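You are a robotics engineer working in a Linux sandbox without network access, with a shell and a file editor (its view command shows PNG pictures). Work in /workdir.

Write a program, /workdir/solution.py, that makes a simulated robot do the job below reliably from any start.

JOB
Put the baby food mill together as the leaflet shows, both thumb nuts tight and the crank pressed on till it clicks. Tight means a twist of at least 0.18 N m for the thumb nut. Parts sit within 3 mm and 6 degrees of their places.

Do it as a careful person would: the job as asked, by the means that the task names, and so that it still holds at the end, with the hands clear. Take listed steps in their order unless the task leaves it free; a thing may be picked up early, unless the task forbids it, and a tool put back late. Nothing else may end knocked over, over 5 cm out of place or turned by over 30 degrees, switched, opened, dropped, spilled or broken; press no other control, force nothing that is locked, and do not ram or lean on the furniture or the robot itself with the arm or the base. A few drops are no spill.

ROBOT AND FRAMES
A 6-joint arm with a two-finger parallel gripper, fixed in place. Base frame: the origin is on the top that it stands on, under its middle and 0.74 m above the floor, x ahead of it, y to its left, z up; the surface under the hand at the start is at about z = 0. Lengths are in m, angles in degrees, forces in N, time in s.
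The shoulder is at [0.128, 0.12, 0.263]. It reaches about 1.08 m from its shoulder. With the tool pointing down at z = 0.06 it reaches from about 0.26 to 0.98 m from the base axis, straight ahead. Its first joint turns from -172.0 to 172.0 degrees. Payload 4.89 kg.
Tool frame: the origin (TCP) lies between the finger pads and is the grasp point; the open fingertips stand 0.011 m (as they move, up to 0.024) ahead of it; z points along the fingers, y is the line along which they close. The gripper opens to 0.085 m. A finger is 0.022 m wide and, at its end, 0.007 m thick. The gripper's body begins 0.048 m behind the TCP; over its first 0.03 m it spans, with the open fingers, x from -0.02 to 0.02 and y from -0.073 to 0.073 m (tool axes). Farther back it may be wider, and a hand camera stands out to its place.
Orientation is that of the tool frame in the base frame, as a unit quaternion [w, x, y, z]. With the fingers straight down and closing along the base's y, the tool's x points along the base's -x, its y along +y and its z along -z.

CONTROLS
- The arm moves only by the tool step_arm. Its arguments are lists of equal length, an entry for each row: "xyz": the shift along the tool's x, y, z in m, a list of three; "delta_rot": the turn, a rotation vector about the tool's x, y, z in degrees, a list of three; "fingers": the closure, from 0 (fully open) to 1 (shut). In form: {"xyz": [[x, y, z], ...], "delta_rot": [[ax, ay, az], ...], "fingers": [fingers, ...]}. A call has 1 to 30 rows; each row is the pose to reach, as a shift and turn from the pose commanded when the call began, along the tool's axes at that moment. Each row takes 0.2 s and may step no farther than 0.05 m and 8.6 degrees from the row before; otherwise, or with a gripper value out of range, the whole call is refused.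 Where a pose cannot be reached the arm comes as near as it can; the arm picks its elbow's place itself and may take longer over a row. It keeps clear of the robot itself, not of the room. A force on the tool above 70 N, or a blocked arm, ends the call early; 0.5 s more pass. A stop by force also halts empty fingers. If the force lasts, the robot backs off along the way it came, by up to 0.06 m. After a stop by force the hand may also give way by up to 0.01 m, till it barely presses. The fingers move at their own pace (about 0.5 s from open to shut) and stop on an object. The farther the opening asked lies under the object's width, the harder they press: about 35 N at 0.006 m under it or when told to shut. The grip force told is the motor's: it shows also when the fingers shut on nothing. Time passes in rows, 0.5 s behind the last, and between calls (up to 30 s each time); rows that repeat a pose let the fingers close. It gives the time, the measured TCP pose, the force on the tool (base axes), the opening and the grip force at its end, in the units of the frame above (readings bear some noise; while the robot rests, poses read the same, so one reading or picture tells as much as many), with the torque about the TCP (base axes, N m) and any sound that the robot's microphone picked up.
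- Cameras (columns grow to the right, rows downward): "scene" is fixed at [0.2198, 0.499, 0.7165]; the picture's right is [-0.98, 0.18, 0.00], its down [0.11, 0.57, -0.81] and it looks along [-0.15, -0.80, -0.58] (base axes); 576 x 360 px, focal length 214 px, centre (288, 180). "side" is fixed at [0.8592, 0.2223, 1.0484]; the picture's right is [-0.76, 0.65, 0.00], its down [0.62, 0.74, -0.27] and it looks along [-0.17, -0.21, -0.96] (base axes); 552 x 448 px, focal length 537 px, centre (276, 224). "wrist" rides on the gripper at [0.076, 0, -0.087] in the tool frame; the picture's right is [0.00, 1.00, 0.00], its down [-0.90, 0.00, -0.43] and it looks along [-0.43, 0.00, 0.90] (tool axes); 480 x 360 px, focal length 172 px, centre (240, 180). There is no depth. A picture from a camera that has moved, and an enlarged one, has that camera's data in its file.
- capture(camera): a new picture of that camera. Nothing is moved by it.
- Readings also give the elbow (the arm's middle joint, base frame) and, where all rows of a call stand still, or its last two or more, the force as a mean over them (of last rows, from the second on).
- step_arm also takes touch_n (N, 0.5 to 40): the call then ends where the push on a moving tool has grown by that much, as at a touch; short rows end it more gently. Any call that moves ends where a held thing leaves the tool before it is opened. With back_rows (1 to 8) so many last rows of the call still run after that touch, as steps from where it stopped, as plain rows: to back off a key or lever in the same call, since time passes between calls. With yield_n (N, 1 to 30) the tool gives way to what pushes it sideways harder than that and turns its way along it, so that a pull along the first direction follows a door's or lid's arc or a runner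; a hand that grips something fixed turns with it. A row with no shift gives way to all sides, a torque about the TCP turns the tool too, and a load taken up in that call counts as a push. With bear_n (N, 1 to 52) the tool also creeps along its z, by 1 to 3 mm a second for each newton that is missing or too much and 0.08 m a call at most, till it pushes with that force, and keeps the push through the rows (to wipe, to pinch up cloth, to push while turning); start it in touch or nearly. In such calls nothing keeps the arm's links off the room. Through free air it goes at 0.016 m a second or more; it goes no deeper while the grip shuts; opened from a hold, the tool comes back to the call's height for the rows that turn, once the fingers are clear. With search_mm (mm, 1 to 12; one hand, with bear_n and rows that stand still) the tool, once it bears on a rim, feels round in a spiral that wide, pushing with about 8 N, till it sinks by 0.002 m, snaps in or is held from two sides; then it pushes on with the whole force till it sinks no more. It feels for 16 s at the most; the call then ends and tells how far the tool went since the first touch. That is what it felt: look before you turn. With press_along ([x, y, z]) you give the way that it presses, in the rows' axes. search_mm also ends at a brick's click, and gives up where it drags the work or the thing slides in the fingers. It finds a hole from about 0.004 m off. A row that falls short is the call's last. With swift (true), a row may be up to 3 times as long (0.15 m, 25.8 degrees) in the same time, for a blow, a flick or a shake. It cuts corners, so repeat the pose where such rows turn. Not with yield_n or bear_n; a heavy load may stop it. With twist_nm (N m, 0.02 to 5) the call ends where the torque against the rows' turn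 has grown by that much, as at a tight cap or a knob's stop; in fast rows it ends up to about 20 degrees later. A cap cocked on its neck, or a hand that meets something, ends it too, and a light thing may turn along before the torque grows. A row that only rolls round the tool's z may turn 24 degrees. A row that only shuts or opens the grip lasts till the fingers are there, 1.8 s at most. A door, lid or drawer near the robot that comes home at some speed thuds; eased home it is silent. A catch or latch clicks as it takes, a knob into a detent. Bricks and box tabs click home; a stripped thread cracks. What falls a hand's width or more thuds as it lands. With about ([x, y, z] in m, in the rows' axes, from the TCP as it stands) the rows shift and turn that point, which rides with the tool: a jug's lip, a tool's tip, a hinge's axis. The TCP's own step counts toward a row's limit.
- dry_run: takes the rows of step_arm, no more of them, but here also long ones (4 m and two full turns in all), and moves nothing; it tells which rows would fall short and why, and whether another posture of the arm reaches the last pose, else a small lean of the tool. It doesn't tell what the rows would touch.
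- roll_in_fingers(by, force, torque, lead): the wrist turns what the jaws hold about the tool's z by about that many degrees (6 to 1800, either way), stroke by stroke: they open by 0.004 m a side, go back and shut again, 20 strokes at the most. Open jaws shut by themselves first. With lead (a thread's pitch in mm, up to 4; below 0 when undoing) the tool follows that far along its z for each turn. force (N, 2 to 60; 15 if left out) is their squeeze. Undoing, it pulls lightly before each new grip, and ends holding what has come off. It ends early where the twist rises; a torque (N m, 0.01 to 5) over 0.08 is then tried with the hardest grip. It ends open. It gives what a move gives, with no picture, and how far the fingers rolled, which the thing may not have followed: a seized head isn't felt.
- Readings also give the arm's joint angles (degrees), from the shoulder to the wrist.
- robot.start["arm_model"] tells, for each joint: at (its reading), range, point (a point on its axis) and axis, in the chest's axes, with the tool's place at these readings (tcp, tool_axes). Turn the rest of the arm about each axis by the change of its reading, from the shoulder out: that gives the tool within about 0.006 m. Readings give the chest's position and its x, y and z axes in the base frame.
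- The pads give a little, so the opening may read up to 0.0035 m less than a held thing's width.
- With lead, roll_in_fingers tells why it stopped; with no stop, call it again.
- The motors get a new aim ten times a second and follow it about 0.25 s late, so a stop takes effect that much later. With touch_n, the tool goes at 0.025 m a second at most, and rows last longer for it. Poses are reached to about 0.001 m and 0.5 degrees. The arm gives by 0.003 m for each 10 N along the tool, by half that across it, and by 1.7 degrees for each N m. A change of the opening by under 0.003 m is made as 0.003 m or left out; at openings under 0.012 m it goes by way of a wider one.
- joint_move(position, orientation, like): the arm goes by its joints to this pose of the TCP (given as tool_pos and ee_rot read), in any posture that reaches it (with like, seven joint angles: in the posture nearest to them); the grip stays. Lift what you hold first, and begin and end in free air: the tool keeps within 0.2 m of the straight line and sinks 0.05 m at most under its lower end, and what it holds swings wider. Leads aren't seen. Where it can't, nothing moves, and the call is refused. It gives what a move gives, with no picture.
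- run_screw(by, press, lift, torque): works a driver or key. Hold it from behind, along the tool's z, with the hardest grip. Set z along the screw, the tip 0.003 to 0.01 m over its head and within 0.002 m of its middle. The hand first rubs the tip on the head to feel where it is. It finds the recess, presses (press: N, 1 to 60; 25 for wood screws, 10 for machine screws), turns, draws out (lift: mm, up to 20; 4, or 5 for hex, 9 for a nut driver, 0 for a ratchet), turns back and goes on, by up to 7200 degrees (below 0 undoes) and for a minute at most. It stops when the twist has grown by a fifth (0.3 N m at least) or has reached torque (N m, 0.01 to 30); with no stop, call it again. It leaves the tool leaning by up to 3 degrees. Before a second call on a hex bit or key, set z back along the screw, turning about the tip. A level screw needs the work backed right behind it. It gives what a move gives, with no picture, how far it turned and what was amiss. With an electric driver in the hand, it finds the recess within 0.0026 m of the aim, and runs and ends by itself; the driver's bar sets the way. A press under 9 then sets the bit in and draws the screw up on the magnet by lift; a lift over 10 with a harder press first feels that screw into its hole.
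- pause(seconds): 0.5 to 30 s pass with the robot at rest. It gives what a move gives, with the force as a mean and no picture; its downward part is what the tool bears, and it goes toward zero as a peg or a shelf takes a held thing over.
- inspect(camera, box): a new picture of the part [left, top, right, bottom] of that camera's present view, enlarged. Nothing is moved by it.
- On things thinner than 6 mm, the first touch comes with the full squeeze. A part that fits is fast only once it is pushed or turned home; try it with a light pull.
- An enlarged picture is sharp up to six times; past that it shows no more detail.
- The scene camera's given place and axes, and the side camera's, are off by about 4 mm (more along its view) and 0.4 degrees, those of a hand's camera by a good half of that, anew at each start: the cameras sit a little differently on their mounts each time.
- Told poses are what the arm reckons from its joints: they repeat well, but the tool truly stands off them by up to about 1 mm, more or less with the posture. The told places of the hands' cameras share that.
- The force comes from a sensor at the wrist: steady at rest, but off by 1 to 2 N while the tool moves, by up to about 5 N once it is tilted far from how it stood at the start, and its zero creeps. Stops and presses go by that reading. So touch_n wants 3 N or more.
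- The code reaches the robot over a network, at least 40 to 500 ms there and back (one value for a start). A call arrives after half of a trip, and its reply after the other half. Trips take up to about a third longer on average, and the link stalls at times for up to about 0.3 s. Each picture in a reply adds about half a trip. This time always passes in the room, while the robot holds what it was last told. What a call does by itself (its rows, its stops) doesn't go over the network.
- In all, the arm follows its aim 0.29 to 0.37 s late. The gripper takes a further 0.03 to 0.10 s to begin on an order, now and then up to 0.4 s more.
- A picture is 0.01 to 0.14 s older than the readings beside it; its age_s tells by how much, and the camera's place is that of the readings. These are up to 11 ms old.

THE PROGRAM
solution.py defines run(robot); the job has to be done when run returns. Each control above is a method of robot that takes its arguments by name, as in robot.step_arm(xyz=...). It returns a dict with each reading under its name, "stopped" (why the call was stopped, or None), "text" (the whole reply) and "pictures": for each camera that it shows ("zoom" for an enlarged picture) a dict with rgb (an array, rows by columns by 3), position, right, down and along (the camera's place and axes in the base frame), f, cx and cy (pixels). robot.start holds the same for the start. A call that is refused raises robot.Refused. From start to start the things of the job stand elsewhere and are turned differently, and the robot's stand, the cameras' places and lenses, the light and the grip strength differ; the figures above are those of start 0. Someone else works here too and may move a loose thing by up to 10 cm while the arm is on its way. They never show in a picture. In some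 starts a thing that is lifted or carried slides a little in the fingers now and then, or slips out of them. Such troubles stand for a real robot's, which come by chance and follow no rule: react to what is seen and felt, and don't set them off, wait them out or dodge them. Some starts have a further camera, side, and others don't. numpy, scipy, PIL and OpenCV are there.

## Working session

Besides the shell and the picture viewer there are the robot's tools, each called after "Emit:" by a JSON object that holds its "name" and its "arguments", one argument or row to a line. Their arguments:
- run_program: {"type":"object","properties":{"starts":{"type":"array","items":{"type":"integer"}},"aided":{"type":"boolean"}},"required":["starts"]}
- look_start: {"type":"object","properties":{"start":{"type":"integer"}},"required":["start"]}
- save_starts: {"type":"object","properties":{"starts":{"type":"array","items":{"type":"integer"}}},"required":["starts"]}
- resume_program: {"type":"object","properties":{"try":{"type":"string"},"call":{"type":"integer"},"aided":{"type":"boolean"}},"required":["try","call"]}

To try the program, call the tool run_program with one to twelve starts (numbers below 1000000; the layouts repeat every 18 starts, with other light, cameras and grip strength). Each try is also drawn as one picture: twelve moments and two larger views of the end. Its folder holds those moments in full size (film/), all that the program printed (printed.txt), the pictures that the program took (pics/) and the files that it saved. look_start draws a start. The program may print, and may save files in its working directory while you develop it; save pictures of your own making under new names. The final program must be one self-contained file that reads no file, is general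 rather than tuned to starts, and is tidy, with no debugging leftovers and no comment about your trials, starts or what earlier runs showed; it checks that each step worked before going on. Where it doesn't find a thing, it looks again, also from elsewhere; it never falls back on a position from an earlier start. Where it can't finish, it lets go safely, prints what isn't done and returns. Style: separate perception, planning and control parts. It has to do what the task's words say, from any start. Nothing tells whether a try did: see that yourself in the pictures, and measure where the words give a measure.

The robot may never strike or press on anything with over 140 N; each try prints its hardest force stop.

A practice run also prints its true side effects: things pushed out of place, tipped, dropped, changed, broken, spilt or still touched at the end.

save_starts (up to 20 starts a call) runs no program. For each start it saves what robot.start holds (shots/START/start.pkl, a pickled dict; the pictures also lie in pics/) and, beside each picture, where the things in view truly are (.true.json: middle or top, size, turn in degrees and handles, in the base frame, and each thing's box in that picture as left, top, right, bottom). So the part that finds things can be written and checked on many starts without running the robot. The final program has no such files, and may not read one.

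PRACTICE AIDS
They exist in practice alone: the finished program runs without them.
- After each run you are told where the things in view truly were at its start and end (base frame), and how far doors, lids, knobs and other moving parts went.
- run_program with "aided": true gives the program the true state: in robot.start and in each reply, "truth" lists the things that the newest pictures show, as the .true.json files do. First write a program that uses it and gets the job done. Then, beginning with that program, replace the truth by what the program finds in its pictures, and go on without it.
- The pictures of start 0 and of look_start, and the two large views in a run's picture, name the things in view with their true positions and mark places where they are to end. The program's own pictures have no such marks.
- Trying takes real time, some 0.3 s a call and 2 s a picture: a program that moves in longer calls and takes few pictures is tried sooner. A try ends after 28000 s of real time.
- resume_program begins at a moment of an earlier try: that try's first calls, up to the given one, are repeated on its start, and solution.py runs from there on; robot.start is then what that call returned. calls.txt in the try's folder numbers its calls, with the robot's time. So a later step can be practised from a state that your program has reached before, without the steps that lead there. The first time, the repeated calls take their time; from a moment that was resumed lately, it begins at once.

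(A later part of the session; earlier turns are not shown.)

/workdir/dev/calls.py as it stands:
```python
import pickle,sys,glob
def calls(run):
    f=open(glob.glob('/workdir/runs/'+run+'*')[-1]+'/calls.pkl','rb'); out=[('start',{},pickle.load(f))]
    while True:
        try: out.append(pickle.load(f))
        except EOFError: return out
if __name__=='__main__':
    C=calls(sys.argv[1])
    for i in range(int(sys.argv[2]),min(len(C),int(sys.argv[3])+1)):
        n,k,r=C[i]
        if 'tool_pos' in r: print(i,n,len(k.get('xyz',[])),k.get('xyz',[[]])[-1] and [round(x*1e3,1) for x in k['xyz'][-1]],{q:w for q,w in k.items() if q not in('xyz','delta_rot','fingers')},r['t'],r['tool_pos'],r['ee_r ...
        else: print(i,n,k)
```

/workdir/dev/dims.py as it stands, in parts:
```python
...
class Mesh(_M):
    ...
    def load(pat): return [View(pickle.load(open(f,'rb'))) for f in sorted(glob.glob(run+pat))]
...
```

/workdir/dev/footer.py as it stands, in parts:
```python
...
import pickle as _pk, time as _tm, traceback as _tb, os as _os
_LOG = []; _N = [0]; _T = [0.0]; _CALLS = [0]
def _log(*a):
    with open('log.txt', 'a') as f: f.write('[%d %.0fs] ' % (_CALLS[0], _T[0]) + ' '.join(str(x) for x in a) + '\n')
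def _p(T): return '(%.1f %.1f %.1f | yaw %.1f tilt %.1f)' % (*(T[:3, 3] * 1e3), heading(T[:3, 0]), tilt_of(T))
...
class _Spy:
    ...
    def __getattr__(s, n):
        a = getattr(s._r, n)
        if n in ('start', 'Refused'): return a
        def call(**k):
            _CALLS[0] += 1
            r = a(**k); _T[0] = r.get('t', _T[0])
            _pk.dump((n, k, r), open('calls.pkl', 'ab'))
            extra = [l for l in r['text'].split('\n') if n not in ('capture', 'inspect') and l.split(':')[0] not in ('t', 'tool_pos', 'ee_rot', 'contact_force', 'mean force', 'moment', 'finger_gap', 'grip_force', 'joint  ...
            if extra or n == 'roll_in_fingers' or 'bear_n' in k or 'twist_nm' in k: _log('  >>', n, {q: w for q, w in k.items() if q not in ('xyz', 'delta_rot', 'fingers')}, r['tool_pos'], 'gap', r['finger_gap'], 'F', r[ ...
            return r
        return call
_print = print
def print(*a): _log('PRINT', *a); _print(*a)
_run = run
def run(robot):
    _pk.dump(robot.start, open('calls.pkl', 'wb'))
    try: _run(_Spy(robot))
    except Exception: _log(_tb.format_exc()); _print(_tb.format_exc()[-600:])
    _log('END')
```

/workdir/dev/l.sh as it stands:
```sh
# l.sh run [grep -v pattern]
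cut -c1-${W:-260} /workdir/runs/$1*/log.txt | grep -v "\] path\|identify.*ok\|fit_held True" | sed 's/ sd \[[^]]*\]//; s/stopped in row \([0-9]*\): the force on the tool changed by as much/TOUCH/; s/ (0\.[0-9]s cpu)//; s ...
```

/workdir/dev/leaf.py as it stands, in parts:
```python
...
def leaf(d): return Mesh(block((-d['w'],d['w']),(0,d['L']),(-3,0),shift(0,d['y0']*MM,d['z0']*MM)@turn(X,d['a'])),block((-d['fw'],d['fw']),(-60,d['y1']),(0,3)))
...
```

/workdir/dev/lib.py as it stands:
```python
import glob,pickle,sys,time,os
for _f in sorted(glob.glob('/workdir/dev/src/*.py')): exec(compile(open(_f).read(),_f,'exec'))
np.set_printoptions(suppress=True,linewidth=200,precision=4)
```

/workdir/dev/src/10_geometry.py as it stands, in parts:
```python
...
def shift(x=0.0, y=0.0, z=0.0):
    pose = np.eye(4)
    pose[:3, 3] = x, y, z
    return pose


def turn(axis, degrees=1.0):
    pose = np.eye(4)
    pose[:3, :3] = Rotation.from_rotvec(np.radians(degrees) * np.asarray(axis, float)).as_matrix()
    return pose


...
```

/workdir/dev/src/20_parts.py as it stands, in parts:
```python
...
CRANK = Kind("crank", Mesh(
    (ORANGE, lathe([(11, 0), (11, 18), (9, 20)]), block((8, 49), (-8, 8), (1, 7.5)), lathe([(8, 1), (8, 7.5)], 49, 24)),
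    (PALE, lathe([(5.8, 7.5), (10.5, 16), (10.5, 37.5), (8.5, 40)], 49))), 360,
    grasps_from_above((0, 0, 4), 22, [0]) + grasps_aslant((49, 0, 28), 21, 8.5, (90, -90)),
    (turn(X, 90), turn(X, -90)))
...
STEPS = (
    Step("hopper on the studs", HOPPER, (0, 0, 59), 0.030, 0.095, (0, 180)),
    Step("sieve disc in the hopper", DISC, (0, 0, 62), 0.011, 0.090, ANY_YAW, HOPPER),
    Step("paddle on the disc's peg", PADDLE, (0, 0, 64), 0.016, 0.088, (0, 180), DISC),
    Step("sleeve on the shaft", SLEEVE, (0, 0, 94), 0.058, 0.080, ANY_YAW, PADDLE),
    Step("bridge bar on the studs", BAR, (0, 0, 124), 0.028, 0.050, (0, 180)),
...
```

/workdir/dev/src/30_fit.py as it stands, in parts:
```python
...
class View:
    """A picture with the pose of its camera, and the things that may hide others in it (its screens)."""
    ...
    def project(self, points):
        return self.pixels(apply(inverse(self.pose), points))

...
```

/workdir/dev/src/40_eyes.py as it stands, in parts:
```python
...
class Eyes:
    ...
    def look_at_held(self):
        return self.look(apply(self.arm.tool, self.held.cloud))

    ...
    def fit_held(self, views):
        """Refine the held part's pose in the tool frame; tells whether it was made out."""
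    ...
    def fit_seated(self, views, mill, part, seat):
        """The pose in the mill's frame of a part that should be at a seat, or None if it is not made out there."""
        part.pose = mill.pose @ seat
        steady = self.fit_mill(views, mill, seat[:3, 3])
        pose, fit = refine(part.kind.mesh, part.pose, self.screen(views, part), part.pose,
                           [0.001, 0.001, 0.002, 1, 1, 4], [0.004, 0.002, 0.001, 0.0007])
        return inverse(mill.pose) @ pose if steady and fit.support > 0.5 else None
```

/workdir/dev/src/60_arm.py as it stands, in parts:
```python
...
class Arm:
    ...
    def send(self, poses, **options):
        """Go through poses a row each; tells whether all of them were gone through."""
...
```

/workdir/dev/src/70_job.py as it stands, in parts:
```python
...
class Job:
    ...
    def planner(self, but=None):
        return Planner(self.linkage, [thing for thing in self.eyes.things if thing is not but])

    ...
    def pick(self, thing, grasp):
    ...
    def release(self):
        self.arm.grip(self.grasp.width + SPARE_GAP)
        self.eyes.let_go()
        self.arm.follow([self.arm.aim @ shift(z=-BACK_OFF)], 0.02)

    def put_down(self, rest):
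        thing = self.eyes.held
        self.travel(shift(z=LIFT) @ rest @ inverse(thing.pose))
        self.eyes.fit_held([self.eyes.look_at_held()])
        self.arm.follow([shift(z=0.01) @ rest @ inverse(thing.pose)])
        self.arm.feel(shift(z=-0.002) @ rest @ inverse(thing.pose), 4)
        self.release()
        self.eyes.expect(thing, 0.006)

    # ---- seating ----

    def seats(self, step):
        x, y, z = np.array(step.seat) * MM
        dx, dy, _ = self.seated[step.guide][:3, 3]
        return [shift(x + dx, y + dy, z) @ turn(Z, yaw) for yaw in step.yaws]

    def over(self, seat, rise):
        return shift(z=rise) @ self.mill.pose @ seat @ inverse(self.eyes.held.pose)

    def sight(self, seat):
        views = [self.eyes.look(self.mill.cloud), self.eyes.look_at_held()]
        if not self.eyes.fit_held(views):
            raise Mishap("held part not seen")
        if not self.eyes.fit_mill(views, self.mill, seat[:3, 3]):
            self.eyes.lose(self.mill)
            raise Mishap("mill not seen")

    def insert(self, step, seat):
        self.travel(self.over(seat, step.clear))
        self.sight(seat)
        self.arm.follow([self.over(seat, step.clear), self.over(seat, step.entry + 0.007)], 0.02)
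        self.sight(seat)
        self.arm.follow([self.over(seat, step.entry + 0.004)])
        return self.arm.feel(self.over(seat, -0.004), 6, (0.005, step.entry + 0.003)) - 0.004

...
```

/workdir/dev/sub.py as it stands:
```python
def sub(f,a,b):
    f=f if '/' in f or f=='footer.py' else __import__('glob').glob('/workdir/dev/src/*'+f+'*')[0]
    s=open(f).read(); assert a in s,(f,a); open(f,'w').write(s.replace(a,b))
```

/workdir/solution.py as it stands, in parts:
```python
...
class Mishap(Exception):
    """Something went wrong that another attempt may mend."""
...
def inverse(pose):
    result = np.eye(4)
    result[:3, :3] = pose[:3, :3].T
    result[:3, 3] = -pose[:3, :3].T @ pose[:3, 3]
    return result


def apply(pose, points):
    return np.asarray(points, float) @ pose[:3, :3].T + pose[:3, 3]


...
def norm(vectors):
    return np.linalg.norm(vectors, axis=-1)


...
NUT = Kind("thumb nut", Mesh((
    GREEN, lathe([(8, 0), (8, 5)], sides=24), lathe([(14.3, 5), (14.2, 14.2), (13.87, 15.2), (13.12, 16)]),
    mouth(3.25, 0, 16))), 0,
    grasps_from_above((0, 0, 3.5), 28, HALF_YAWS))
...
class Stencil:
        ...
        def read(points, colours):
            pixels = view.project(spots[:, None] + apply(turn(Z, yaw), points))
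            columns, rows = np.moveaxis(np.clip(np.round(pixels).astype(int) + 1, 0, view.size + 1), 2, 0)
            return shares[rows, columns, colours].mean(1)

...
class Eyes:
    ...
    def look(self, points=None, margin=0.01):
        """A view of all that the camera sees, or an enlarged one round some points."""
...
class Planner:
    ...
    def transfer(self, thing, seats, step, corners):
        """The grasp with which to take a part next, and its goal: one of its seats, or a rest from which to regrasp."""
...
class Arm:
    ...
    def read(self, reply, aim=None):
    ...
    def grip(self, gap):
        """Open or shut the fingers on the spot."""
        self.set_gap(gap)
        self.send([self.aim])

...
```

```bash
cd /workdir/dev; python - <<'EOF'
from sub import sub
sub('footer.py','''            _CALLS[0] += 1
            r = a(**k);''','''            _CALLS[0] += 1
            if _CALLS[0] < len(_REPLAY):
                assert _REPLAY[_CALLS[0]][0] == n, ('replay differs', _CALLS[0], n)
                r = _REPLAY[_CALLS[0]][2]
            else: r = a(**k)
            pass;''')
sub('footer.py','''        if n in ('start', 'Refused'): return a''','''        if n == 'start' and _REPLAY: return _REPLAY[0][2]
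        if n in ('start', 'Refused'): return a''')
sub('footer.py','''    _pk.dump(robot.start, open('calls.pkl', 'wb'))''','''    if _RESUME:
        f = open('/workdir/runs/%s/calls.pkl' % _RESUME[0], 'rb'); _REPLAY.append(('start', {}, _pk.load(f)))
        for i in range(_RESUME[1]): _REPLAY.append(_pk.load(f))
    _pk.dump(_REPLAY[0][2] if _REPLAY else robot.start, open('calls.pkl', 'wb'))''')
sub('footer.py','''_LOG = [];''','''_REPLAY = []; _RESUME = None
_LOG = [];''')
EOF
cat > build.sh <<'EOF'
cd /workdir/dev; if [ "$1" = final ]; then for f in src/*.py; do cat $f; [ $f != src/70_job.py ] && echo; done > ../solution.py; else cat src/*.py footer.py $1 > ../solution.py; fi; python -m py_compile ../solution.py; rm -rf ../__pycache__
EOF
cat > x1.py <<'EOF'
_RESUME = ('010_start0', 118)
_do = Job.do
def _shot(job, name, pts):
    v = job.eyes.look(pts); cv2.imwrite(name + '.jpg', v.bgr)
def _roll(job, **k): job.arm.read(job.arm.robot.roll_in_fingers(**k))
def do(self, step):
    if step.kind is not NUT: return _do(self, step)
    thing = max((t for t in self.eyes.things if t.kind is NUT), key=lambda t: norm(t.middle))
    seats = [self.mill.pose @ seat for seat in self.seats(step)]
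    grasp, goal, final = self.planner(thing).transfer(thing, seats, step, self.corners)
    self.pick(thing, grasp)
    seat = inverse(self.mill.pose) @ goal
    left = self.insert(step, seat)
    print('left', left)
    pts = apply(self.mill.pose @ seat, NUT.cloud) + [0, 0, 0.005]
    _shot(self, 'a', pts)
    self.arm.read(self.arm.robot.pause(seconds=0.5))
    self.arm.grip(0.042)
    _shot(self, 'b', pts)
    self.arm.grip(0)
    _shot(self, 'c', pts)
    _roll(self, by=360, lead=1.0, torque=0.25)
    _shot(self, 'd', pts)
    _roll(self, by=1800, lead=1.0, torque=0.25)
    _shot(self, 'e', pts)
    raise Mishap('stop')
Job.do = do
EOF
sh build.sh x1.py
```

```text
(no output)
```

Emit:
{"name": "resume_program", "arguments": {
  "try": "010_start0",
  "call": 118
}}

```text
start 0: the program ran to its end; ended at 345 s after 25 calls; force stops 0; side effects: none; picture: runs/011_start0/film.png
truly, at the start (base frame, m): food mill pot middle [0.627, 0.085, 0.071], turned 140.0 degrees; mill hopper middle [0.923, -0.068, 0.033], turned 134.0 degrees; sieve disc middle [0.847, -0.315, 0.009], turned -174.0 degrees; mill paddle middle [0.706, -0.223, 0.044], turned 37.0 degrees; pressure sleeve middle [0.81, -0.209, 0.015], turned 146.0 degrees; bridge bar middle [0.806, -0.141, 0.004], turned 135.0 degrees; thumb nut middle [0.664, -0.108, 0.008], turned 122.0 degrees; thumb nut middle [0.903, -0.233, 0.008], turned -45.0 degrees; mill crank middle [0.793, 0.006, 0.02], turned -137.0 degrees; food mill leaflet middle [0.383, -0.076, 0.133], turned 146.0 degrees
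truly, at the end (base frame, m): food mill pot middle [0.626, 0.085, 0.071], turned 140.0 degrees; mill hopper middle [0.626, 0.085, 0.092], turned 140.0 degrees; sieve disc middle [0.626, 0.084, 0.071], turned -166.0 degrees; mill paddle middle [0.626, 0.084, 0.108], turned 140.0 degrees; pressure sleeve middle [0.626, 0.084, 0.109], turned 121.0 degrees; bridge bar middle [0.626, 0.084, 0.128], turned 140.0 degrees; thumb nut middle [0.664, -0.108, 0.008], turned 122.0 degrees; thumb nut middle [0.563, 0.138, 0.142], turned 16.0 degrees; mill crank middle [0.793, 0.006, 0.02], turned -137.0 degrees; food mill leaflet middle [0.387, -0.092, 0.133], turned 148.0 degrees
hopper on the studs left -0.0008268713391434783
sieve disc in the hopper left 0.00021980246513301094
paddle on the disc's peg left 0.0006357959247058516
sleeve on the shaft left 0.0010851546212396037
bridge bar on the studs left 0.00030400770191593447
left 0.004960242296651698
Traceback (most recent call last):
  File "solution.py", line 1345, in run
    try: _run(_Spy(robot))
         ~~~~^^^^^^^^^^^^^
  File "solution.py", line 1264, in run
    job.do(step)
    ~~~~~~^^^^^^
  File "solution.py", line 1373, in do
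    raise Mishap('stop')
<run_path>.Mishap: stop
```

```bash
cd /workdir/dev; sh l.sh 011_start0 | sed -n '/\[118/,$p' | grep -v "^ \|Traceback" | tail -32 | cut -c1-420; W=700 sh l.sh 011_start0 | grep roll_in;  cd ../runs/011_start0; python -c "
import cv2,numpy as np
cv2.imwrite('/workdir/dev/a.png',np.vstack([np.hstack([cv2.imread(n+'.jpg') for n in r]) for r in ('abc','dee')]))"; ls pics | head -30
```

```text
[118 197s]   fit#51 mill (627.8 83.9 -0.5 | yaw 139.9 tilt 0.0) d [-0.07 -0.15 -0.05 0.03 0.04 0.07] sup 0.93 n 256
[118 197s]   fit#52 bar (627.4 83.6 123.5 | yaw 139.9 tilt 0.6) d [-0.15 0.32 -0.08 -0.02 0.56 -0.02] sup 0.99 n 417
[118 197s] fit_seated (0.1 0.5 124.0 | yaw -0.1 tilt 0.6)
[118 197s] transfer thumb nut pick (905.0 -234.7 27.4 | yaw 150.9 tilt 180.0) roll 5 str 0.939 -> (565.0 136.8 158.8 | yaw 139.9 tilt 180.0) roll 40 final True
[120 223s]   fit#53 nut (904.3 -233.6 -0.2 | yaw -0.7 tilt 0.0) d [-0.79 1.06 -0.23 0 0 -1.58] sup 0.84 n 279
[122 228s] feel left -1.5 F [-0.8 -0.2  0.4] 
[123 228s]   fit#54 nut (904.3 -233.3 -0.3 | yaw -3.4 tilt 0.0) d [-0.01 0.27 -0.11 0 0 -2.71] sup 0.78 n 292
[124 230s] grip 0.0 -> 27.3 F [-0.7 -0.1  0.1]
[128 238s]   fit#55 nut (565.6 136.7 167.1 | yaw -8.7 tilt 0.5) d [-0.56 -0.06 0.65 0.14 -0.75 -1.31] sup 0.92 n 374
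[128 238s]   fit#56 mill (627.6 84.0 -0.4 | yaw 140.2 tilt 0.0) d [0.24 0.41 0.07 -0.02 0 0.21] sup 0.72 n 206
[131 241s]   fit#57 nut (565.1 137.0 148.8 | yaw -9.5 tilt 0.4) d [0.09 -0.07 0.02 0.19 0.16 -0.41] sup 0.90 n 365
[131 241s]   fit#58 mill (627.8 84.1 -0.1 | yaw 140.1 tilt 0.0) d [-0.11 -0.29 0.29 0.01 0.01 -0.03] sup 0.73 n 153
[133 247s] feel left 9.0 F [-0.9 -0.2  0.8] TOUCH 
[133 247s] PRINT left 04960242296651698
[136 250s] grip 42.0 -> 42.1 F [-1.2 -0.1 -0.2]
[138 251s] grip 0.0 -> 27.3 F [-1.3 -0.3  0.4]
[140 279s]   >> roll_in_fingers {'by': 360, 'lead': 1.0, 'torque': 0.25} [0.5643, 0.1371, 0.1629] gap 0.0408 F [-0.5, 0.1, -0.1] M [0.02, -0.06, 0.0] fingers rolled: 360.0 / strokes: 4
[142 344s]   >> roll_in_fingers {'by': 1800, 'lead': 1.0, 'torque': 0.25} [0.5631, 0.1372, 0.1587] gap 0.0408 F [-1.1, -0.4, -0.1] M [0.08, -0.17, 0.0] fingers rolled: 1010.0 / strokes: 7
<run_path>.Mishap: stop

[143 344s] END
[140 279s]   >> roll_in_fingers {'by': 360, 'lead': 1.0, 'torque': 0.25} [0.5643, 0.1371, 0.1629] gap 0.0408 F [-0.5, 0.1, -0.1] M [0.02, -0.06, 0.0] fingers rolled: 360.0 / strokes: 4
[142 344s]   >> roll_in_fingers {'by': 1800, 'lead': 1.0, 'torque': 0.25} [0.5631, 0.1372, 0.1587] gap 0.0408 F [-1.1, -0.4, -0.1] M [0.08, -0.17, 0.0] fingers rolled: 1010.0 / strokes: 7
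144_zoom.json
144_zoom.png
147_zoom.json
147_zoom.png
150_zoom.json
150_zoom.png
155_zoom.json
155_zoom.png
156_zoom.json
156_zoom.png
158_zoom.json
158_zoom.png
159_zoom.json
159_zoom.png
162_zoom.json
162_zoom.png
165_zoom.json
165_zoom.png
168_zoom.json
168_zoom.png
171_zoom.json
171_zoom.png
174_zoom.json
174_zoom.png
```

View /workdir/dev/a.png

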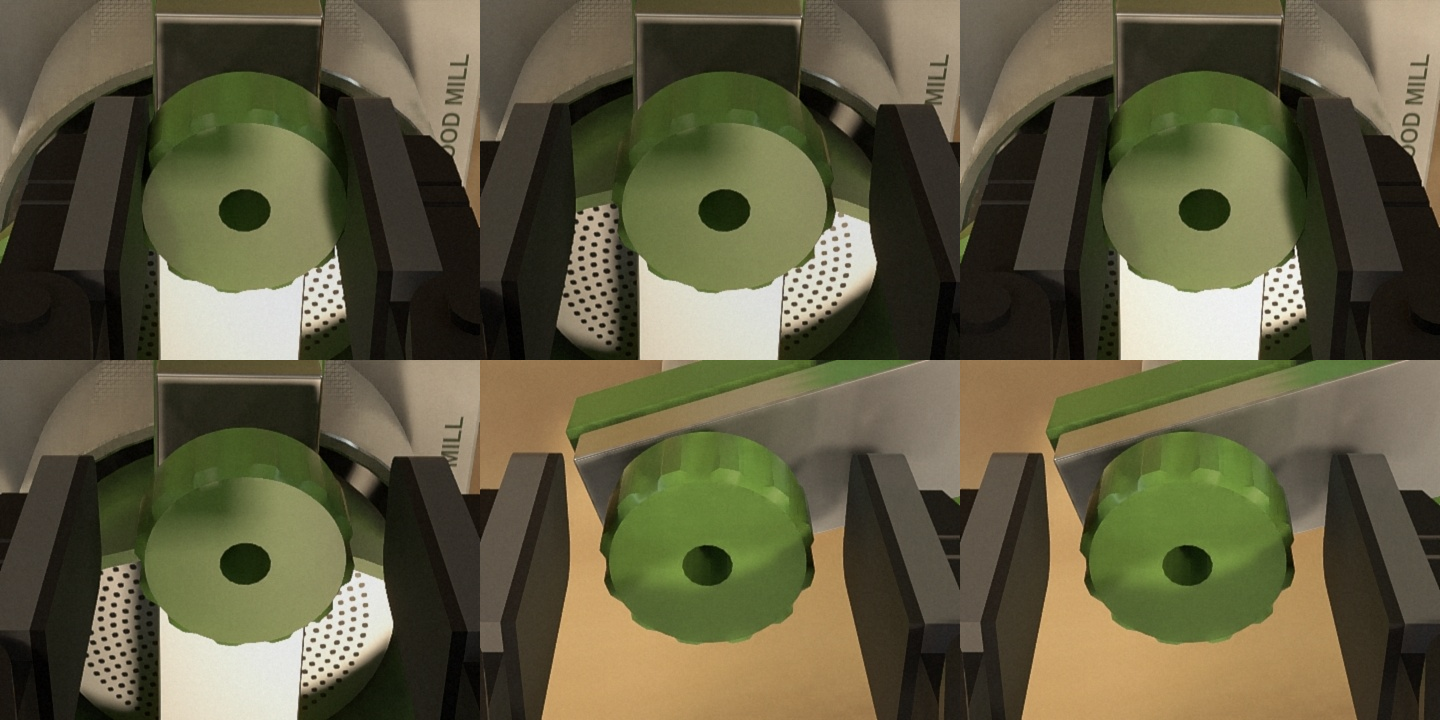

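```bash
cd /workdir/dev; python - <<'EOF'
from calls import calls
C=calls('011_start0')
for i in (133,134,140,142):
    print(i,C[i][0],{k:v for k,v in C[i][2].items() if k not in('pictures','text')}); print(C[i][2]['text'][-300:]);print()
EOF
python calls.py 011_start0 1 12 | cut -c1-200; sed -n 1,14p ../runs/010_start0/calls.txt; ls ../runs/010_start0/film
```

```text
133 step_arm {'stopped': "stopped in row 13: the force on the tool changed by as much as was asked; the commanded pose now lies on the row's line, as far along as the tool got", 't': 246.7, 'tool_pos': [0.5648, 0.137, 0.1637], 'ee_rot': [-0.004, 0.332, 0.943, 0.006], 'contact_force': [-0.9, -0.2, 0.8], 'moment': [-0.02, -0.16, 0.0], 'finger_gap': 0.0273, 'grip_force': 34.6, 'joint angles': [0.0, 16.0, 0.0, 116.6, 132.5, 89.2, 38.8], 'elbow': [0.1769, 0.007, 0.6721], "joints allow a turn about the tool's z of": [130.0, -210.0], 'chest position': [-0.0001, -0.0, 0.2628], 'chest axes': [[1.0, 0.0, 0.0], [0.0, 1.0, 0.0], [0.0, 0.0, 1.0]], 'stopped in row 13': "the force on the tool changed by as much as was asked; the commanded pose now lies on the row's line, as far along as the tool got"}
 a turn about the tool's z of: [130.0, -210.0]
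chest position: [-0.0001, -0.0, 0.2628]
chest axes: [[1.0, 0.0, 0.0], [0.0, 1.0, 0.0], [0.0, 0.0, 1.0]]
stopped in row 13: the force on the tool changed by as much as was asked; the commanded pose now lies on the row's line, as far along as the tool got

134 inspect {'stopped': None, '5.45 times; it has an f, cx and cy of its own': ''}
5.45 times; it has an f, cx and cy of its own

140 roll_in_fingers {'stopped': None, 't': 279.3, 'tool_pos': [0.5643, 0.1371, 0.1629], 'ee_rot': [-0.008, 0.331, 0.944, 0.01], 'contact_force': [-0.5, 0.1, -0.1], 'mean force': [-0.86, -0.04, -0.35], 'moment': [0.02, -0.06, 0.0], 'finger_gap': 0.0408, 'grip_force': 0.2, 'joint angles': [-0.3, 16.1, 0.0, 116.6, 132.1, 88.6, 38.3], 'elbow': [0.1778, 0.006, 0.6709], 'chest position': [-0.0001, -0.0, 0.2628], 'chest axes': [[1.0, 0.0, 0.0], [0.0, 1.0, 0.0], [0.0, 0.0, 1.0]], 'fingers rolled': 360.0, 'strokes': 4}
0.04, -0.35]
moment: [0.02, -0.06, 0.0]
finger_gap: 0.0408
grip_force: 0.2
joint angles: [-0.3, 16.1, 0.0, 116.6, 132.1, 88.6, 38.3]
elbow: [0.1778, 0.006, 0.6709]
chest position: [-0.0001, -0.0, 0.2628]
chest axes: [[1.0, 0.0, 0.0], [0.0, 1.0, 0.0], [0.0, 0.0, 1.0]]
fingers rolled: 360.0
strokes: 4

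142 roll_in_fingers {'stopped': None, 't': 344.4, 'tool_pos': [0.5631, 0.1372, 0.1587], 'ee_rot': [-0.013, 0.963, 0.271, 0.004], 'contact_force': [-1.1, -0.4, -0.1], 'mean force': [-1.27, -0.09, -0.18], 'moment': [0.08, -0.17, 0.0], 'finger_gap': 0.0408, 'grip_force': 0.2, 'joint angles': [-0.4, 16.2, 0.0, 117.5, 133.8, 88.4, 148.2], 'elbow': [0.1778, 0.006, 0.6709], 'chest position': [-0.0001, -0.0, 0.2628], 'chest axes': [[1.0, 0.0, 0.0], [0.0, 1.0, 0.0], [0.0, 0.0, 1.0]], 'fingers rolled': 1010.0, 'strokes': 7}
09, -0.18]
moment: [0.08, -0.17, 0.0]
finger_gap: 0.0408
grip_force: 0.2
joint angles: [-0.4, 16.2, 0.0, 117.5, 133.8, 88.4, 148.2]
elbow: [0.1778, 0.006, 0.6709]
chest position: [-0.0001, -0.0, 0.2628]
chest axes: [[1.0, 0.0, 0.0], [0.0, 1.0, 0.0], [0.0, 0.0, 1.0]]
fingers rolled: 1010.0
strokes: 7

1 step_arm 10 [0.0, 0.0, -225.2] {} 2.8 [0.4729, -0.0794, 0.4996] [0.0, -0.001, 1.0, 0.0] F [-0.7, 0.1, 0.2] M [-0.01, -0.11, -0.01] gap 0.0853 0.0 
2 step_arm 8 [-69.1, -11.8, -100.1] {} 5.2 [0.5421, -0.0918, 0.6] [-0.154, 0.083, 0.984, 0.013] F [-0.8, -0.5, 0.0] M [0.06, -0.12, -0.04] gap 0.0853 0.1 
3 inspect {'camera': 'wrist', 'box': [128, 158, 351, 325]}
4 step_arm 3 [-0.0, 0.1, -0.0] {} 7.0 [0.5421, -0.0918, 0.5999] [-0.154, 0.082, 0.985, 0.014] F [-0.9, -0.4, 0.0] M [0.05, -0.12, -0.04] gap 0.0853 0.0 
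5 capture {'camera': 'wrist'}
6 inspect {'camera': 'wrist', 'box': [129, 24, 359, 197]}
7 inspect {'camera': 'wrist', 'box': [112, 56, 341, 228]}
8 inspect {'camera': 'wrist', 'box': [244, 150, 327, 212]}
9 step_arm 13 [94.7, -315.4, 30.4] {} 14.7 [0.3919, -0.386, 0.5999] [-0.146, 0.375, 0.914, 0.06] F [-0.9, -0.3, -0.3] M [0.08, -0.09, -0.06] gap 0.0853 0.0 
10 capture {'camera': 'wrist'}
11 inspect {'camera': 'wrist', 'box': [164, 0, 416, 189]}
12 step_arm 16 [-157.0, 404.3, 180.2] {} 20.2 [0.742, -0.1634, 0.38] [-0.003, 0.109, 0.994, -0.001] F [-0.2, -0.5, 0.1] M [0.07, -0.05, 0.01] gap 0.0853 0.1 
1 2.8 s step_arm
2 5.2 s step_arm
3 5.4 s inspect
4 7.0 s step_arm
5 7.2 s capture
6 8.4 s inspect
7 8.8 s inspect
8 11.1 s inspect
9 14.7 s step_arm
10 14.9 s capture
11 15.9 s inspect
12 20.2 s step_arm
13 20.5 s capture
14 21.1 s inspect
00_0s.png
01_11s.png
02_35s.png
03_49s.png
04_70s.png
05_84s.png
06_103s.png
07_118s.png
08_146s.png
09_166s.png
10_197s.png
11_217s.png
```

```bash
cd /workdir/dev; python - <<'EOF'
from sub import sub
sub('./x1.py',"('010_start0', 118)","('011_start0', 143)")
sub('./x1.py',"""    raise Mishap('stop')""","""    for i in range(3):
        _roll(self, by=1800, lead=1.0, torque=0.25)
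        _log(self.arm.text[-400:].split('chest axes')[-1])
        if 'fingers rolled' in self.arm.text and float(self.arm.text.split('fingers rolled: ')[1].split()[0]) < 600: break
    _shot(self, 'f', pts)
    self.arm.grip(0)
    self.arm.send([self.arm.aim @ turn(Z, a) for a in range(1, 16)], twist_nm=0.25)
    self.arm.read(self.arm.robot.pause(seconds=0.5))
    _log(self.arm.moment)
    self.arm.grip(0.042)
    self.arm.read(self.arm.robot.pause(seconds=0.5))
    _log(self.arm.moment)
    raise Mishap('stop')""")
EOF
sh build.sh x1.py
```

```text
(no output)
```

Emit:
{"name": "resume_program", "arguments": {
  "try": "011_start0",
  "call": 25
}}

```text
start 0: the program ran to its end; ended at 69 s after 7 calls; force stops 0; side effects: none; picture: runs/012_start0/film.png
truly, at the start (base frame, m): food mill pot middle [0.627, 0.085, 0.071], turned 140.0 degrees; mill hopper middle [0.923, -0.068, 0.033], turned 134.0 degrees; sieve disc middle [0.847, -0.315, 0.009], turned -174.0 degrees; mill paddle middle [0.706, -0.223, 0.044], turned 37.0 degrees; pressure sleeve middle [0.81, -0.209, 0.015], turned 146.0 degrees; bridge bar middle [0.806, -0.141, 0.004], turned 135.0 degrees; thumb nut middle [0.664, -0.108, 0.008], turned 122.0 degrees; thumb nut middle [0.903, -0.233, 0.008], turned -45.0 degrees; mill crank middle [0.793, 0.006, 0.02], turned -137.0 degrees; food mill leaflet middle [0.383, -0.076, 0.133], turned 146.0 degrees
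truly, at the end (base frame, m): food mill pot middle [0.627, 0.085, 0.071], turned 140.0 degrees; mill hopper middle [0.923, -0.068, 0.033], turned 134.0 degrees; sieve disc middle [0.847, -0.315, 0.009], turned -174.0 degrees; mill paddle middle [0.706, -0.223, 0.044], turned 37.0 degrees; pressure sleeve middle [0.81, -0.209, 0.015], turned 146.0 degrees; bridge bar middle [0.806, -0.141, 0.004], turned 135.0 degrees; thumb nut middle [0.664, -0.108, 0.008], turned 122.0 degrees; thumb nut middle [0.903, -0.233, 0.008], turned -45.0 degrees; mill crank middle [0.793, 0.006, 0.02], turned -137.0 degrees
hopper on the studs left -0.0008268713391434783
sieve disc in the hopper left 0.00021980246513301094
paddle on the disc's peg left 0.0006357959247058516
sleeve on the shaft left 0.0010851546212396037
bridge bar on the studs left 0.00030400770191593447
left 0.004960242296651698
Traceback (most recent call last):
  File "solution.py", line 1345, in run
    try: _run(_Spy(robot))
         ~~~~^^^^^^^^^^^^^
  File "solution.py", line 1264, in run
    job.do(step)
    ~~~~~~^^^^^^
  File "solution.py", line 1385, in do
    raise Mishap('stop')
<run_path>.Mishap: stop
```

```bash
cd /workdir; tail -3 runs/011_start0/calls.txt
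```

```text
141 279.5 s inspect
142 344.4 s roll_in_fingers
143 344.6 s inspect
```

Emit:
{"name": "resume_program", "arguments": {
  "try": "011_start0",
  "call": 143
}}

```text
start 0: the program ran to its end; ended at 454 s after 8 calls; force stops 0; side effects: none; picture: runs/013_start0/film.png
truly, at the start (base frame, m): food mill pot middle [0.627, 0.085, 0.071], turned 140.0 degrees; mill hopper middle [0.923, -0.068, 0.033], turned 134.0 degrees; sieve disc middle [0.847, -0.315, 0.009], turned -174.0 degrees; mill paddle middle [0.706, -0.223, 0.044], turned 37.0 degrees; pressure sleeve middle [0.81, -0.209, 0.015], turned 146.0 degrees; bridge bar middle [0.806, -0.141, 0.004], turned 135.0 degrees; thumb nut middle [0.664, -0.108, 0.008], turned 122.0 degrees; thumb nut middle [0.903, -0.233, 0.008], turned -45.0 degrees; mill crank middle [0.793, 0.006, 0.02], turned -137.0 degrees; food mill leaflet middle [0.383, -0.076, 0.133], turned 146.0 degrees
truly, at the end (base frame, m): food mill pot middle [0.625, 0.085, 0.071], turned 140.0 degrees; mill hopper middle [0.624, 0.086, 0.092], turned 140.0 degrees; sieve disc middle [0.624, 0.085, 0.071], turned -167.0 degrees; mill paddle middle [0.624, 0.085, 0.108], turned 139.0 degrees; bridge bar middle [0.624, 0.086, 0.128], turned 140.0 degrees; thumb nut middle [0.664, -0.108, 0.008], turned 122.0 degrees; thumb nut middle [0.562, 0.138, 0.14], turned -74.0 degrees; mill crank middle [0.793, 0.006, 0.02], turned -137.0 degrees; food mill leaflet middle [0.387, -0.092, 0.133], turned 148.0 degrees
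hopper on the studs left -0.0008268713391434783
sieve disc in the hopper left 0.00021980246513301094
paddle on the disc's peg left 0.0006357959247058516
sleeve on the shaft left 0.0010851546212396037
bridge bar on the studs left 0.00030400770191593447
left 0.004960242296651698
Traceback (most recent call last):
  File "solution.py", line 1345, in run
    try: _run(_Spy(robot))
         ~~~~^^^^^^^^^^^^^
  File "solution.py", line 1264, in run
    job.do(step)
    ~~~~~~^^^^^^
  File "solution.py", line 1385, in do
    raise Mishap('stop')
<run_path>.Mishap: stop
```

```bash
cd /workdir/dev; W=600 sh l.sh 013_start0 | sed -n '/^\[144/,$p' | grep -v "^ \|Traceback" | head -40; python calls.py 013_start0 144 152 | cut -c1-260
```

```text
[144 436s]   >> roll_in_fingers {'by': 1800, 'lead': 1.0, 'torque': 0.25} [0.5628, 0.1379, 0.1569] gap 0.0408 F [-1.4, 0.1, -0.1] M [0.0, -0.19, -0.01] fingers rolled: 800.0 / strokes: 7 / stopped: the twist at the wrist rose to the torque asked for
[144 436s] : [[1.0, 0.0, 0.0], [0.0, 1.0, 0.0], [0.0, 0.0, 1.0]]
fingers rolled: 800.0
strokes: 7
stopped: the twist at the wrist rose to the torque asked for
[145 448s]   >> roll_in_fingers {'by': 1800, 'lead': 1.0, 'torque': 0.25} [0.5628, 0.138, 0.157] gap 0.0408 F [-1.5, 0.1, -0.2] M [-0.02, -0.22, 0.0] fingers rolled: 0.0 / strokes: 2 / stopped: the twist at the wrist rose to the torque asked for
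[145 448s] : [[1.0, 0.0, 0.0], [0.0, 1.0, 0.0], [0.0, 0.0, 1.0]]
fingers rolled: 0.0
strokes: 2
stopped: the twist at the wrist rose to the torque asked for
[147 449s] grip 0.0 -> 26.7 F [-3.3 -0.1  0.8]
[148 450s]   >> step_arm {'twist_nm': 0.25} [0.5627, 0.1381, 0.1572] gap 0.0267 F [-1.2, 0.6, 0.1] M [-0.06, -0.13, -0.37] stopped in row 3: the torque grew by the amount asked; the commanded pose is now the measured one
[149 452s] [-0.27 -0.07  0.03]
[150 453s] grip 42.0 -> 42.1 F [-1.4  0.3  0.1]
[151 454s] [-0.02 -0.19  0.  ]
<run_path>.Mishap: stop

[151 454s] END
144 roll_in_fingers 0 [] {'by': 1800, 'lead': 1.0, 'torque': 0.25} 435.9 [0.5628, 0.1379, 0.1569] [-0.002, -0.015, 1.0, 0.008] F [-1.4, 0.1, -0.1] M [0.0, -0.19, -0.01] gap 0.0408 0.1 the twist at the wrist rose to the torque asked for
145 roll_in_fingers 0 [] {'by': 1800, 'lead': 1.0, 'torque': 0.25} 447.6 [0.5628, 0.138, 0.157] [-0.002, -0.012, 1.0, 0.003] F [-1.5, 0.1, -0.2] M [-0.02, -0.22, 0.0] gap 0.0408 0.0 the twist at the wrist rose to the torque asked for
146 inspect {'camera': 'wrist', 'box': [194, 185, 286, 254]}
147 step_arm 1 [0.0, 0.0, 0.0] {} 449.2 [0.5626, 0.1381, 0.1572] [-0.002, -0.012, 1.0, 0.003] F [-3.3, -0.1, 0.8] M [-0.14, -0.39, -0.07] gap 0.0267 34.6 
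148 step_arm 15 [0.0, 0.0, 0.0] {'twist_nm': 0.25} 450.3 [0.5627, 0.1381, 0.1572] [-0.001, -0.006, 1.0, 0.003] F [-1.2, 0.6, 0.1] M [-0.06, -0.13, -0.37] gap 0.0267 34.3 stopped in row 3: the torque grew by the amount asked; the commanded pose is now the measu
149 pause 0 [] {'seconds': 0.5} 451.5 [0.5627, 0.1381, 0.1572] [-0.001, -0.009, 1.0, 0.003] F [-1.4, 1.3, 0.3] M [-0.27, -0.07, 0.03] gap 0.0267 34.8 
150 step_arm 1 [0.0, 0.0, 0.0] {} 452.7 [0.5627, 0.1381, 0.1571] [-0.001, -0.009, 1.0, 0.002] F [-1.4, 0.3, 0.1] M [-0.03, -0.19, 0.0] gap 0.0421 0.0 
151 pause 0 [] {'seconds': 0.5} 453.9 [0.5627, 0.1381, 0.1571] [-0.001, -0.009, 1.0, 0.002] F [-1.4, 0.2, -0.1] M [-0.02, -0.19, 0.0] gap 0.0421 0.0 
```

```bash
cd /workdir/dev; python - <<'EOF'
from sub import sub
sub('./x1.py',"('011_start0', 143)","('013_start0', 151)")
sub('./x1.py',"""    raise Mishap('stop')""","""    self.release()
    self.eyes.things.remove(thing)
    step = STEPS[-1]
    thing = max((t for t in self.eyes.things if t.kind is CRANK), key=lambda t: norm(t.middle))
    seats = [self.mill.pose @ seat for seat in self.seats(step)]
    grasp, goal, final = self.planner(thing).transfer(thing, seats, step, self.corners)
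    self.pick(thing, grasp)
    seat = inverse(self.mill.pose) @ goal
    left = self.insert(step, seat)
    _log('left', left)
    pts = apply(self.mill.pose @ seat, CRANK.cloud) + [0, 0, 0.005]
    _shot(self, 'a', pts)
    for name, force in zip('bcde', (8, 15, 25, 40)):
        self.arm.send([self.arm.aim] * 10, bear_n=force)
        self.arm.aim = self.arm.tool
        v = self.eyes.look_at_held(); cv2.imwrite(name + '.jpg', v.bgr)
        self.eyes.fit_held([v])
        if 'click' in self.arm.text: break
    self.arm.send([shift(z=0.001 * k) @ self.arm.tool for k in (1, 2, 3)])
    self.arm.read(self.arm.robot.pause(seconds=0.5)); _log(self.arm.force, _p(self.arm.tool))
    self.release()
    views = [self.eyes.look(self.mill.cloud), self.eyes.look(apply(self.mill.pose @ seat, step.kind.cloud))]
    cv2.imwrite('f.jpg', views[1].bgr)
    pose = self.eyes.fit_seated(views, self.mill, thing, seat)
    raise Mishap('stop')""")
EOF
sed -i 's/_print(\*a)$/_print(*a) if not _REPLAY else 0/; s/_print(_tb.format_exc()\[-600:\])/_print(_tb.format_exc()[-200:])/' footer.py; sh build.sh x1.py
```

```text
(no output)
```

Emit:
{"name": "resume_program", "arguments": {
  "try": "013_start0",
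  "call": 151
}}

```text
start 0: the program ran to its end; ended at 526 s after 32 calls; force stops 0; side effects: none; picture: runs/014_start0/film.png
truly, at the start (base frame, m): food mill pot middle [0.627, 0.085, 0.071], turned 140.0 degrees; mill hopper middle [0.923, -0.068, 0.033], turned 134.0 degrees; sieve disc middle [0.847, -0.315, 0.009], turned -174.0 degrees; mill paddle middle [0.706, -0.223, 0.044], turned 37.0 degrees; pressure sleeve middle [0.81, -0.209, 0.015], turned 146.0 degrees; bridge bar middle [0.806, -0.141, 0.004], turned 135.0 degrees; thumb nut middle [0.664, -0.108, 0.008], turned 122.0 degrees; thumb nut middle [0.903, -0.233, 0.008], turned -45.0 degrees; mill crank middle [0.793, 0.006, 0.02], turned -137.0 degrees; food mill leaflet middle [0.383, -0.076, 0.133], turned 146.0 degrees
truly, at the end (base frame, m): food mill pot middle [0.625, 0.085, 0.071], turned 140.0 degrees; mill hopper middle [0.624, 0.086, 0.092], turned 140.0 degrees; sieve disc middle [0.624, 0.085, 0.071], turned -167.0 degrees; mill paddle middle [0.624, 0.085, 0.108], turned 139.0 degrees; bridge bar middle [0.624, 0.086, 0.128], turned 140.0 degrees; thumb nut middle [0.664, -0.108, 0.008], turned 122.0 degrees; thumb nut middle [0.562, 0.138, 0.14], turned -74.0 degrees; mill crank middle [0.605, 0.101, 0.158], turned 140.0 degrees; food mill leaflet middle [0.387, -0.092, 0.133], turned 148.0 degrees
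py(robot))
         ~~~~^^^^^^^^^^^^^
  File "solution.py", line 1264, in run
    job.do(step)
    ~~~~~~^^^^^^
  File "solution.py", line 1409, in do
    raise Mishap('stop')
<run_path>.Mishap: stop
```

```bash
cd /workdir/dev; W=400 sh l.sh 014_start0 | sed -n '/^\[152/,$p' | grep -v "^ \|Traceback" | head -50; cd ../runs/014_start0; python -c "
import cv2,numpy as np,os
cv2.imwrite('/workdir/dev/a.png',np.vstack([np.hstack([cv2.imread(n+'.jpg') for n in r]) for r in ('abc','def')]))"
```

```text
[152 475s] grip 42.0 -> 42.1 F [-1.3  0.1  0. ]
[153 478s] transfer crank pick (812.4 21.2 28.3 | yaw -136.7 tilt 180.0) roll -52 str 0.784 -> (627.6 82.9 165.1 | yaw 140.1 tilt 180.0) roll 35 final True
[155 481s]   fit#59 crank (811.4 22.4 -0.1 | yaw -136.7 tilt 0.0) d [-1.00 1.26 -0.13 0 0 -0.02] sup 0.73 n 274
[157 486s] feel left 0.2 F [-1.3 -0.4  0.3] 
[158 486s]   fit#60 crank (811.4 22.4 -0.1 | yaw -136.7 tilt 0.0) d [-0.01 -0.03 -0.01 0 0 0] sup 0.72 n 274
[159 488s] grip 0.0 -> 21.9 F [-1.4 -0.1  0.4]
[163 495s]   fit#61 crank (627.0 82.9 177.0 | yaw 140.9 tilt 0.5) d [0.09 0.39 -0.20 -0.17 -0.57 -0.54] sup 0.74 n 530
[163 495s]   fit#62 mill (624.6 85.5 -0.3 | yaw 139.9 tilt 0.1) d [3.63 0.73 -0.21 0.10 0.08 -0.26] sup 0.87 n 219
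[166 498s]   fit#63 crank (624.4 84.4 158.8 | yaw 139.9 tilt 0.6) d [-0.12 -0.03 0.14 0.04 -0.10 0.01] sup 0.74 n 509
[166 498s]   fit#64 mill (624.8 85.5 -0.3 | yaw 139.9 tilt 0.2) d [0.09 -0.37 0.06 0.13 0.11 0.05] sup 0.85 n 227
[168 505s] feel left 6.6 F [-0.9 -0.3  1.3] TOUCH 
[168 505s] left 025995818958123064
[170 508s]   >> step_arm {'bear_n': 8} [0.6257, 0.0842, 0.1675] gap 0.0219 F [-2.4, 0.3, 7.9] M [-0.05, -0.18, 0.0] 
[171 508s]   fit#65 crank (625.2 84.8 139.1 | yaw 139.9 tilt 0.5) d [0.03 0.02 0.01 -0.05 -0.25 0.03] sup 0.74 n 271
[172 511s]   >> step_arm {'bear_n': 15} [0.6256, 0.0844, 0.1674] gap 0.0219 F [-1.9, 0.3, 14.2] M [-0.09, -0.14, 0.0] 
[173 511s]   fit#66 crank (624.8 84.8 139.2 | yaw 139.9 tilt 0.5) d [0.02 -0.01 -0.05 0.05 0.06 -0.02] sup 0.75 n 272
[174 515s]   >> step_arm {'bear_n': 25} [0.6253, 0.0846, 0.1662] gap 0.0219 F [-7.1, 0.7, 24.4] M [0.04, 0.02, 0.0] heard: snap
[175 515s]   fit#67 crank (625.0 84.8 137.9 | yaw 139.9 tilt 0.4) d [0 -0.01 -0.01 0.01 -0.06 0.01] sup 0.74 n 272
[176 518s]   >> step_arm {'bear_n': 40} [0.6262, 0.0838, 0.1563] gap 0.0219 F [-5.5, -0.1, 39.5] M [-0.06, 0.09, 0.01] 
[177 518s]   fit#68 crank (625.1 85.2 137.4 | yaw 140.0 tilt 0.7) d [1.09 0.05 -9.60 0.33 0.04 -0.12] sup 0.65 n 272
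[179 521s] [-3.5 -0.6 32.5] (626.2 83.8 156.3 | yaw 139.5 tilt 179.7)
[180 523s] grip 36.0 -> 36.5 F [-0.6 -0.1  0.3]
[183 526s]   fit#69 mill (624.7 85.4 -0.6 | yaw 139.8 tilt 0.2) d [0.34 -0.27 -0.28 0.15 0.14 -0.09] sup 0.87 n 240
[183 526s]   fit#70 crank (624.5 84.9 137.8 | yaw 139.9 tilt 0.6) d [0.17 -0.27 1.13 0.03 0.52 -0.02] sup 0.71 n 470
[183 526s] fit_seated (-0.5 0.8 138.4 | yaw 0.1 tilt 0.5)
<run_path>.Mishap: stop

[183 526s] END
```

View /workdir/dev/a.png

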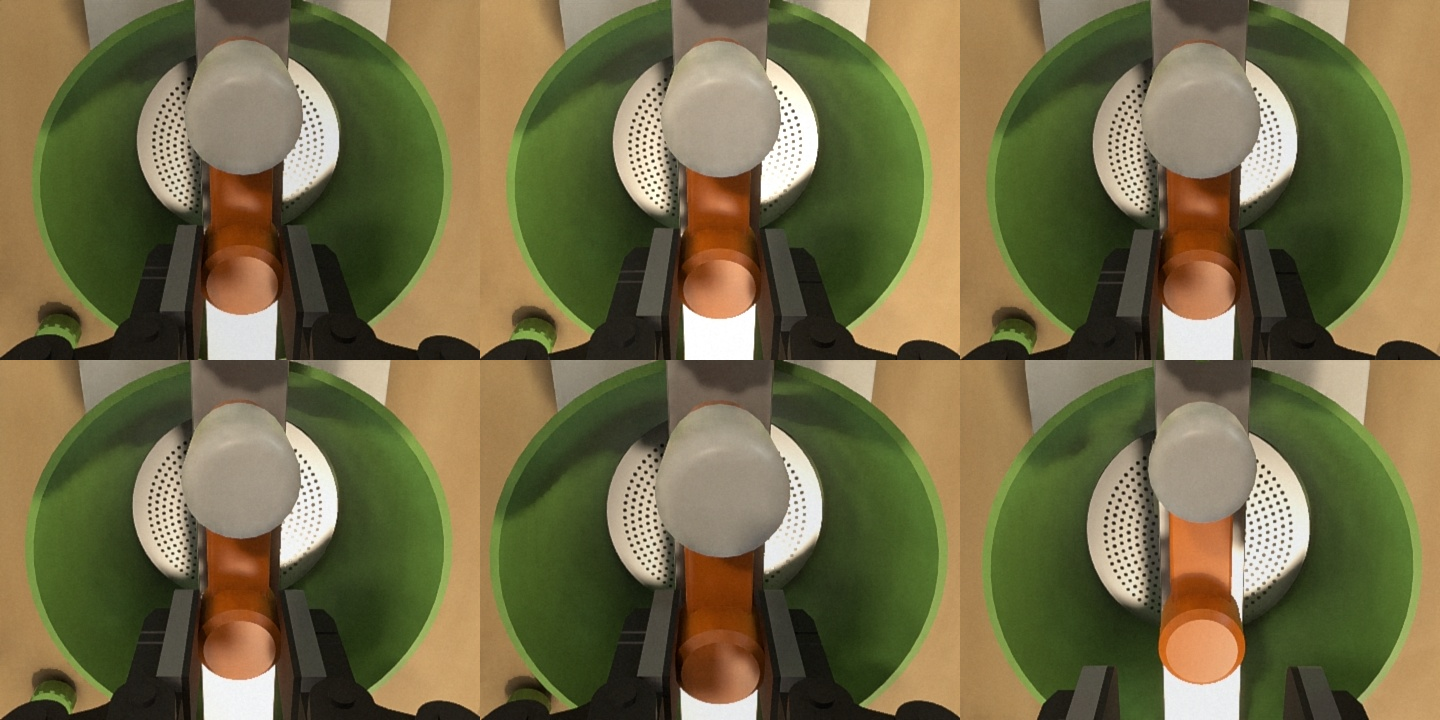

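```bash
cd /workdir/dev; cat leaf.py | head -30; ls o | head -30; ls ../pics | head
```

```text
from dims import *
cals=pickle.load(open('cals2.pkl','rb'))
def leaf(d): return Mesh(block((-d['w'],d['w']),(0,d['L']),(-3,0),shift(0,d['y0']*MM,d['z0']*MM)@turn(X,d['a'])),block((-d['fw'],d['fw']),(-60,d['y1']),(0,3)))
D['leaf']=(leaf,dict(w=210,L=300,y0=-96,z0=3,a=60,fw=170,y1=96))
for k,(run,cal) in enumerate(cals.items()):
    T=pickle.load(open(run+'truth.pkl','rb'))
    if 'leaflet' not in T or k>5: continue
    t=T['leaflet'][0]; V=[View(pickle.load(open(run+f+'.pkl','rb'))) for f in ['leaf','first','kit','pot0','pot1']]
    fitdims('leaf',V,shift(*t['centre'][:2])@turn(Z,t['yaw']),cal,['w','L','y0','z0','a','fw','y1'],[.02,.01,.006,.004,.003],prior=6)
    if k==0:
        for i in range(5): cv2.imwrite(f'o/lf{i}.png',cv2.imread(f'o/leaf{i}.png'))
bar0.png
bar1.png
bar2.png
bar3.png
bar4.png
crank0.png
crank1.png
crank2.png
crank3.png
crank4.png
disc0.png
disc1.png
disc2.png
disc3.png
f18.png
f19.png
f20.png
f21.png
f22.png
f23.png
f24.png
f26.png
f28.png
f29.png
f30.png
f31.png
f33.png
f_half_z.png
f_open_z.png
f_shut_z.png
```

```bash
cd /workdir/dev; cat > t4.py <<'EOF'
from lib import *
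from calls import calls
import glob
# rectify the leaflet from the sharpest survey picture
best=None
for run in sorted(glob.glob('/workdir/runs/00[56]_*'))[:3]:
    T=pickle.load(open(run+'/truth.pkl','rb'))
    if 'leaflet' not in T: continue
    t=T['leaflet'][0]; p=pickle.load(open(run+'/leaf.pkl','rb'))
    v=View(p,np.eye(4)); pose=shift(*t['centre'][:2])@turn(Z,t['yaw'])@shift(0,-.0965,.004)@turn(X,59.7)
    xs,ys=np.meshgrid(np.linspace(-.21,.21,1260),np.linspace(.3,0,900))
    px=v.project(apply(pose,np.dstack([xs,ys,0*xs])))
    im=cv2.remap(np.ascontiguousarray(p['rgb'][:,:,::-1]),px.astype(np.float32),None,cv2.INTER_CUBIC)
    print(run,p['f']); cv2.imwrite('a.png',im); break
EOF
python t4.py; ls ../runs/00[234]*/ ../runs/00[234]*/pics | head -60
```

```text
/workdir/runs/005_start18 172.0
../runs/002_start5/:
calls.txt
film
film.png
leaf_0.png
leaf_1.png
leaf_2.png
leaf_3.png
leaf_4.png
leaf_5.png
leaf_6.png
leaf_7.png
leaf_all.png
pics
printed.txt
solution.py

../runs/002_start5/pics:
000_scene.json
000_scene.png
000_side.json
000_side.png
000_wrist.json
000_wrist.png
001_zoom.json
001_zoom.png
002_zoom.json
002_zoom.png
003_zoom.json
003_zoom.png
004_zoom.json
004_zoom.png
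005_zoom.json
005_zoom.png
006_zoom.json
006_zoom.png
007_zoom.json
007_zoom.png
008_zoom.json
008_zoom.png
009_zoom.json
009_zoom.png
010_wrist.json
010_wrist.png

../runs/003_start0/:
calls.txt
f_half_z.pkl
f_half_z.png
f_open.pkl
f_open.png
f_open_L.pkl
f_open_L.png
f_open_z.pkl
f_open_z.png
f_shut.pkl
f_shut.png
f_shut_z.pkl
f_shut_z.png
film
```

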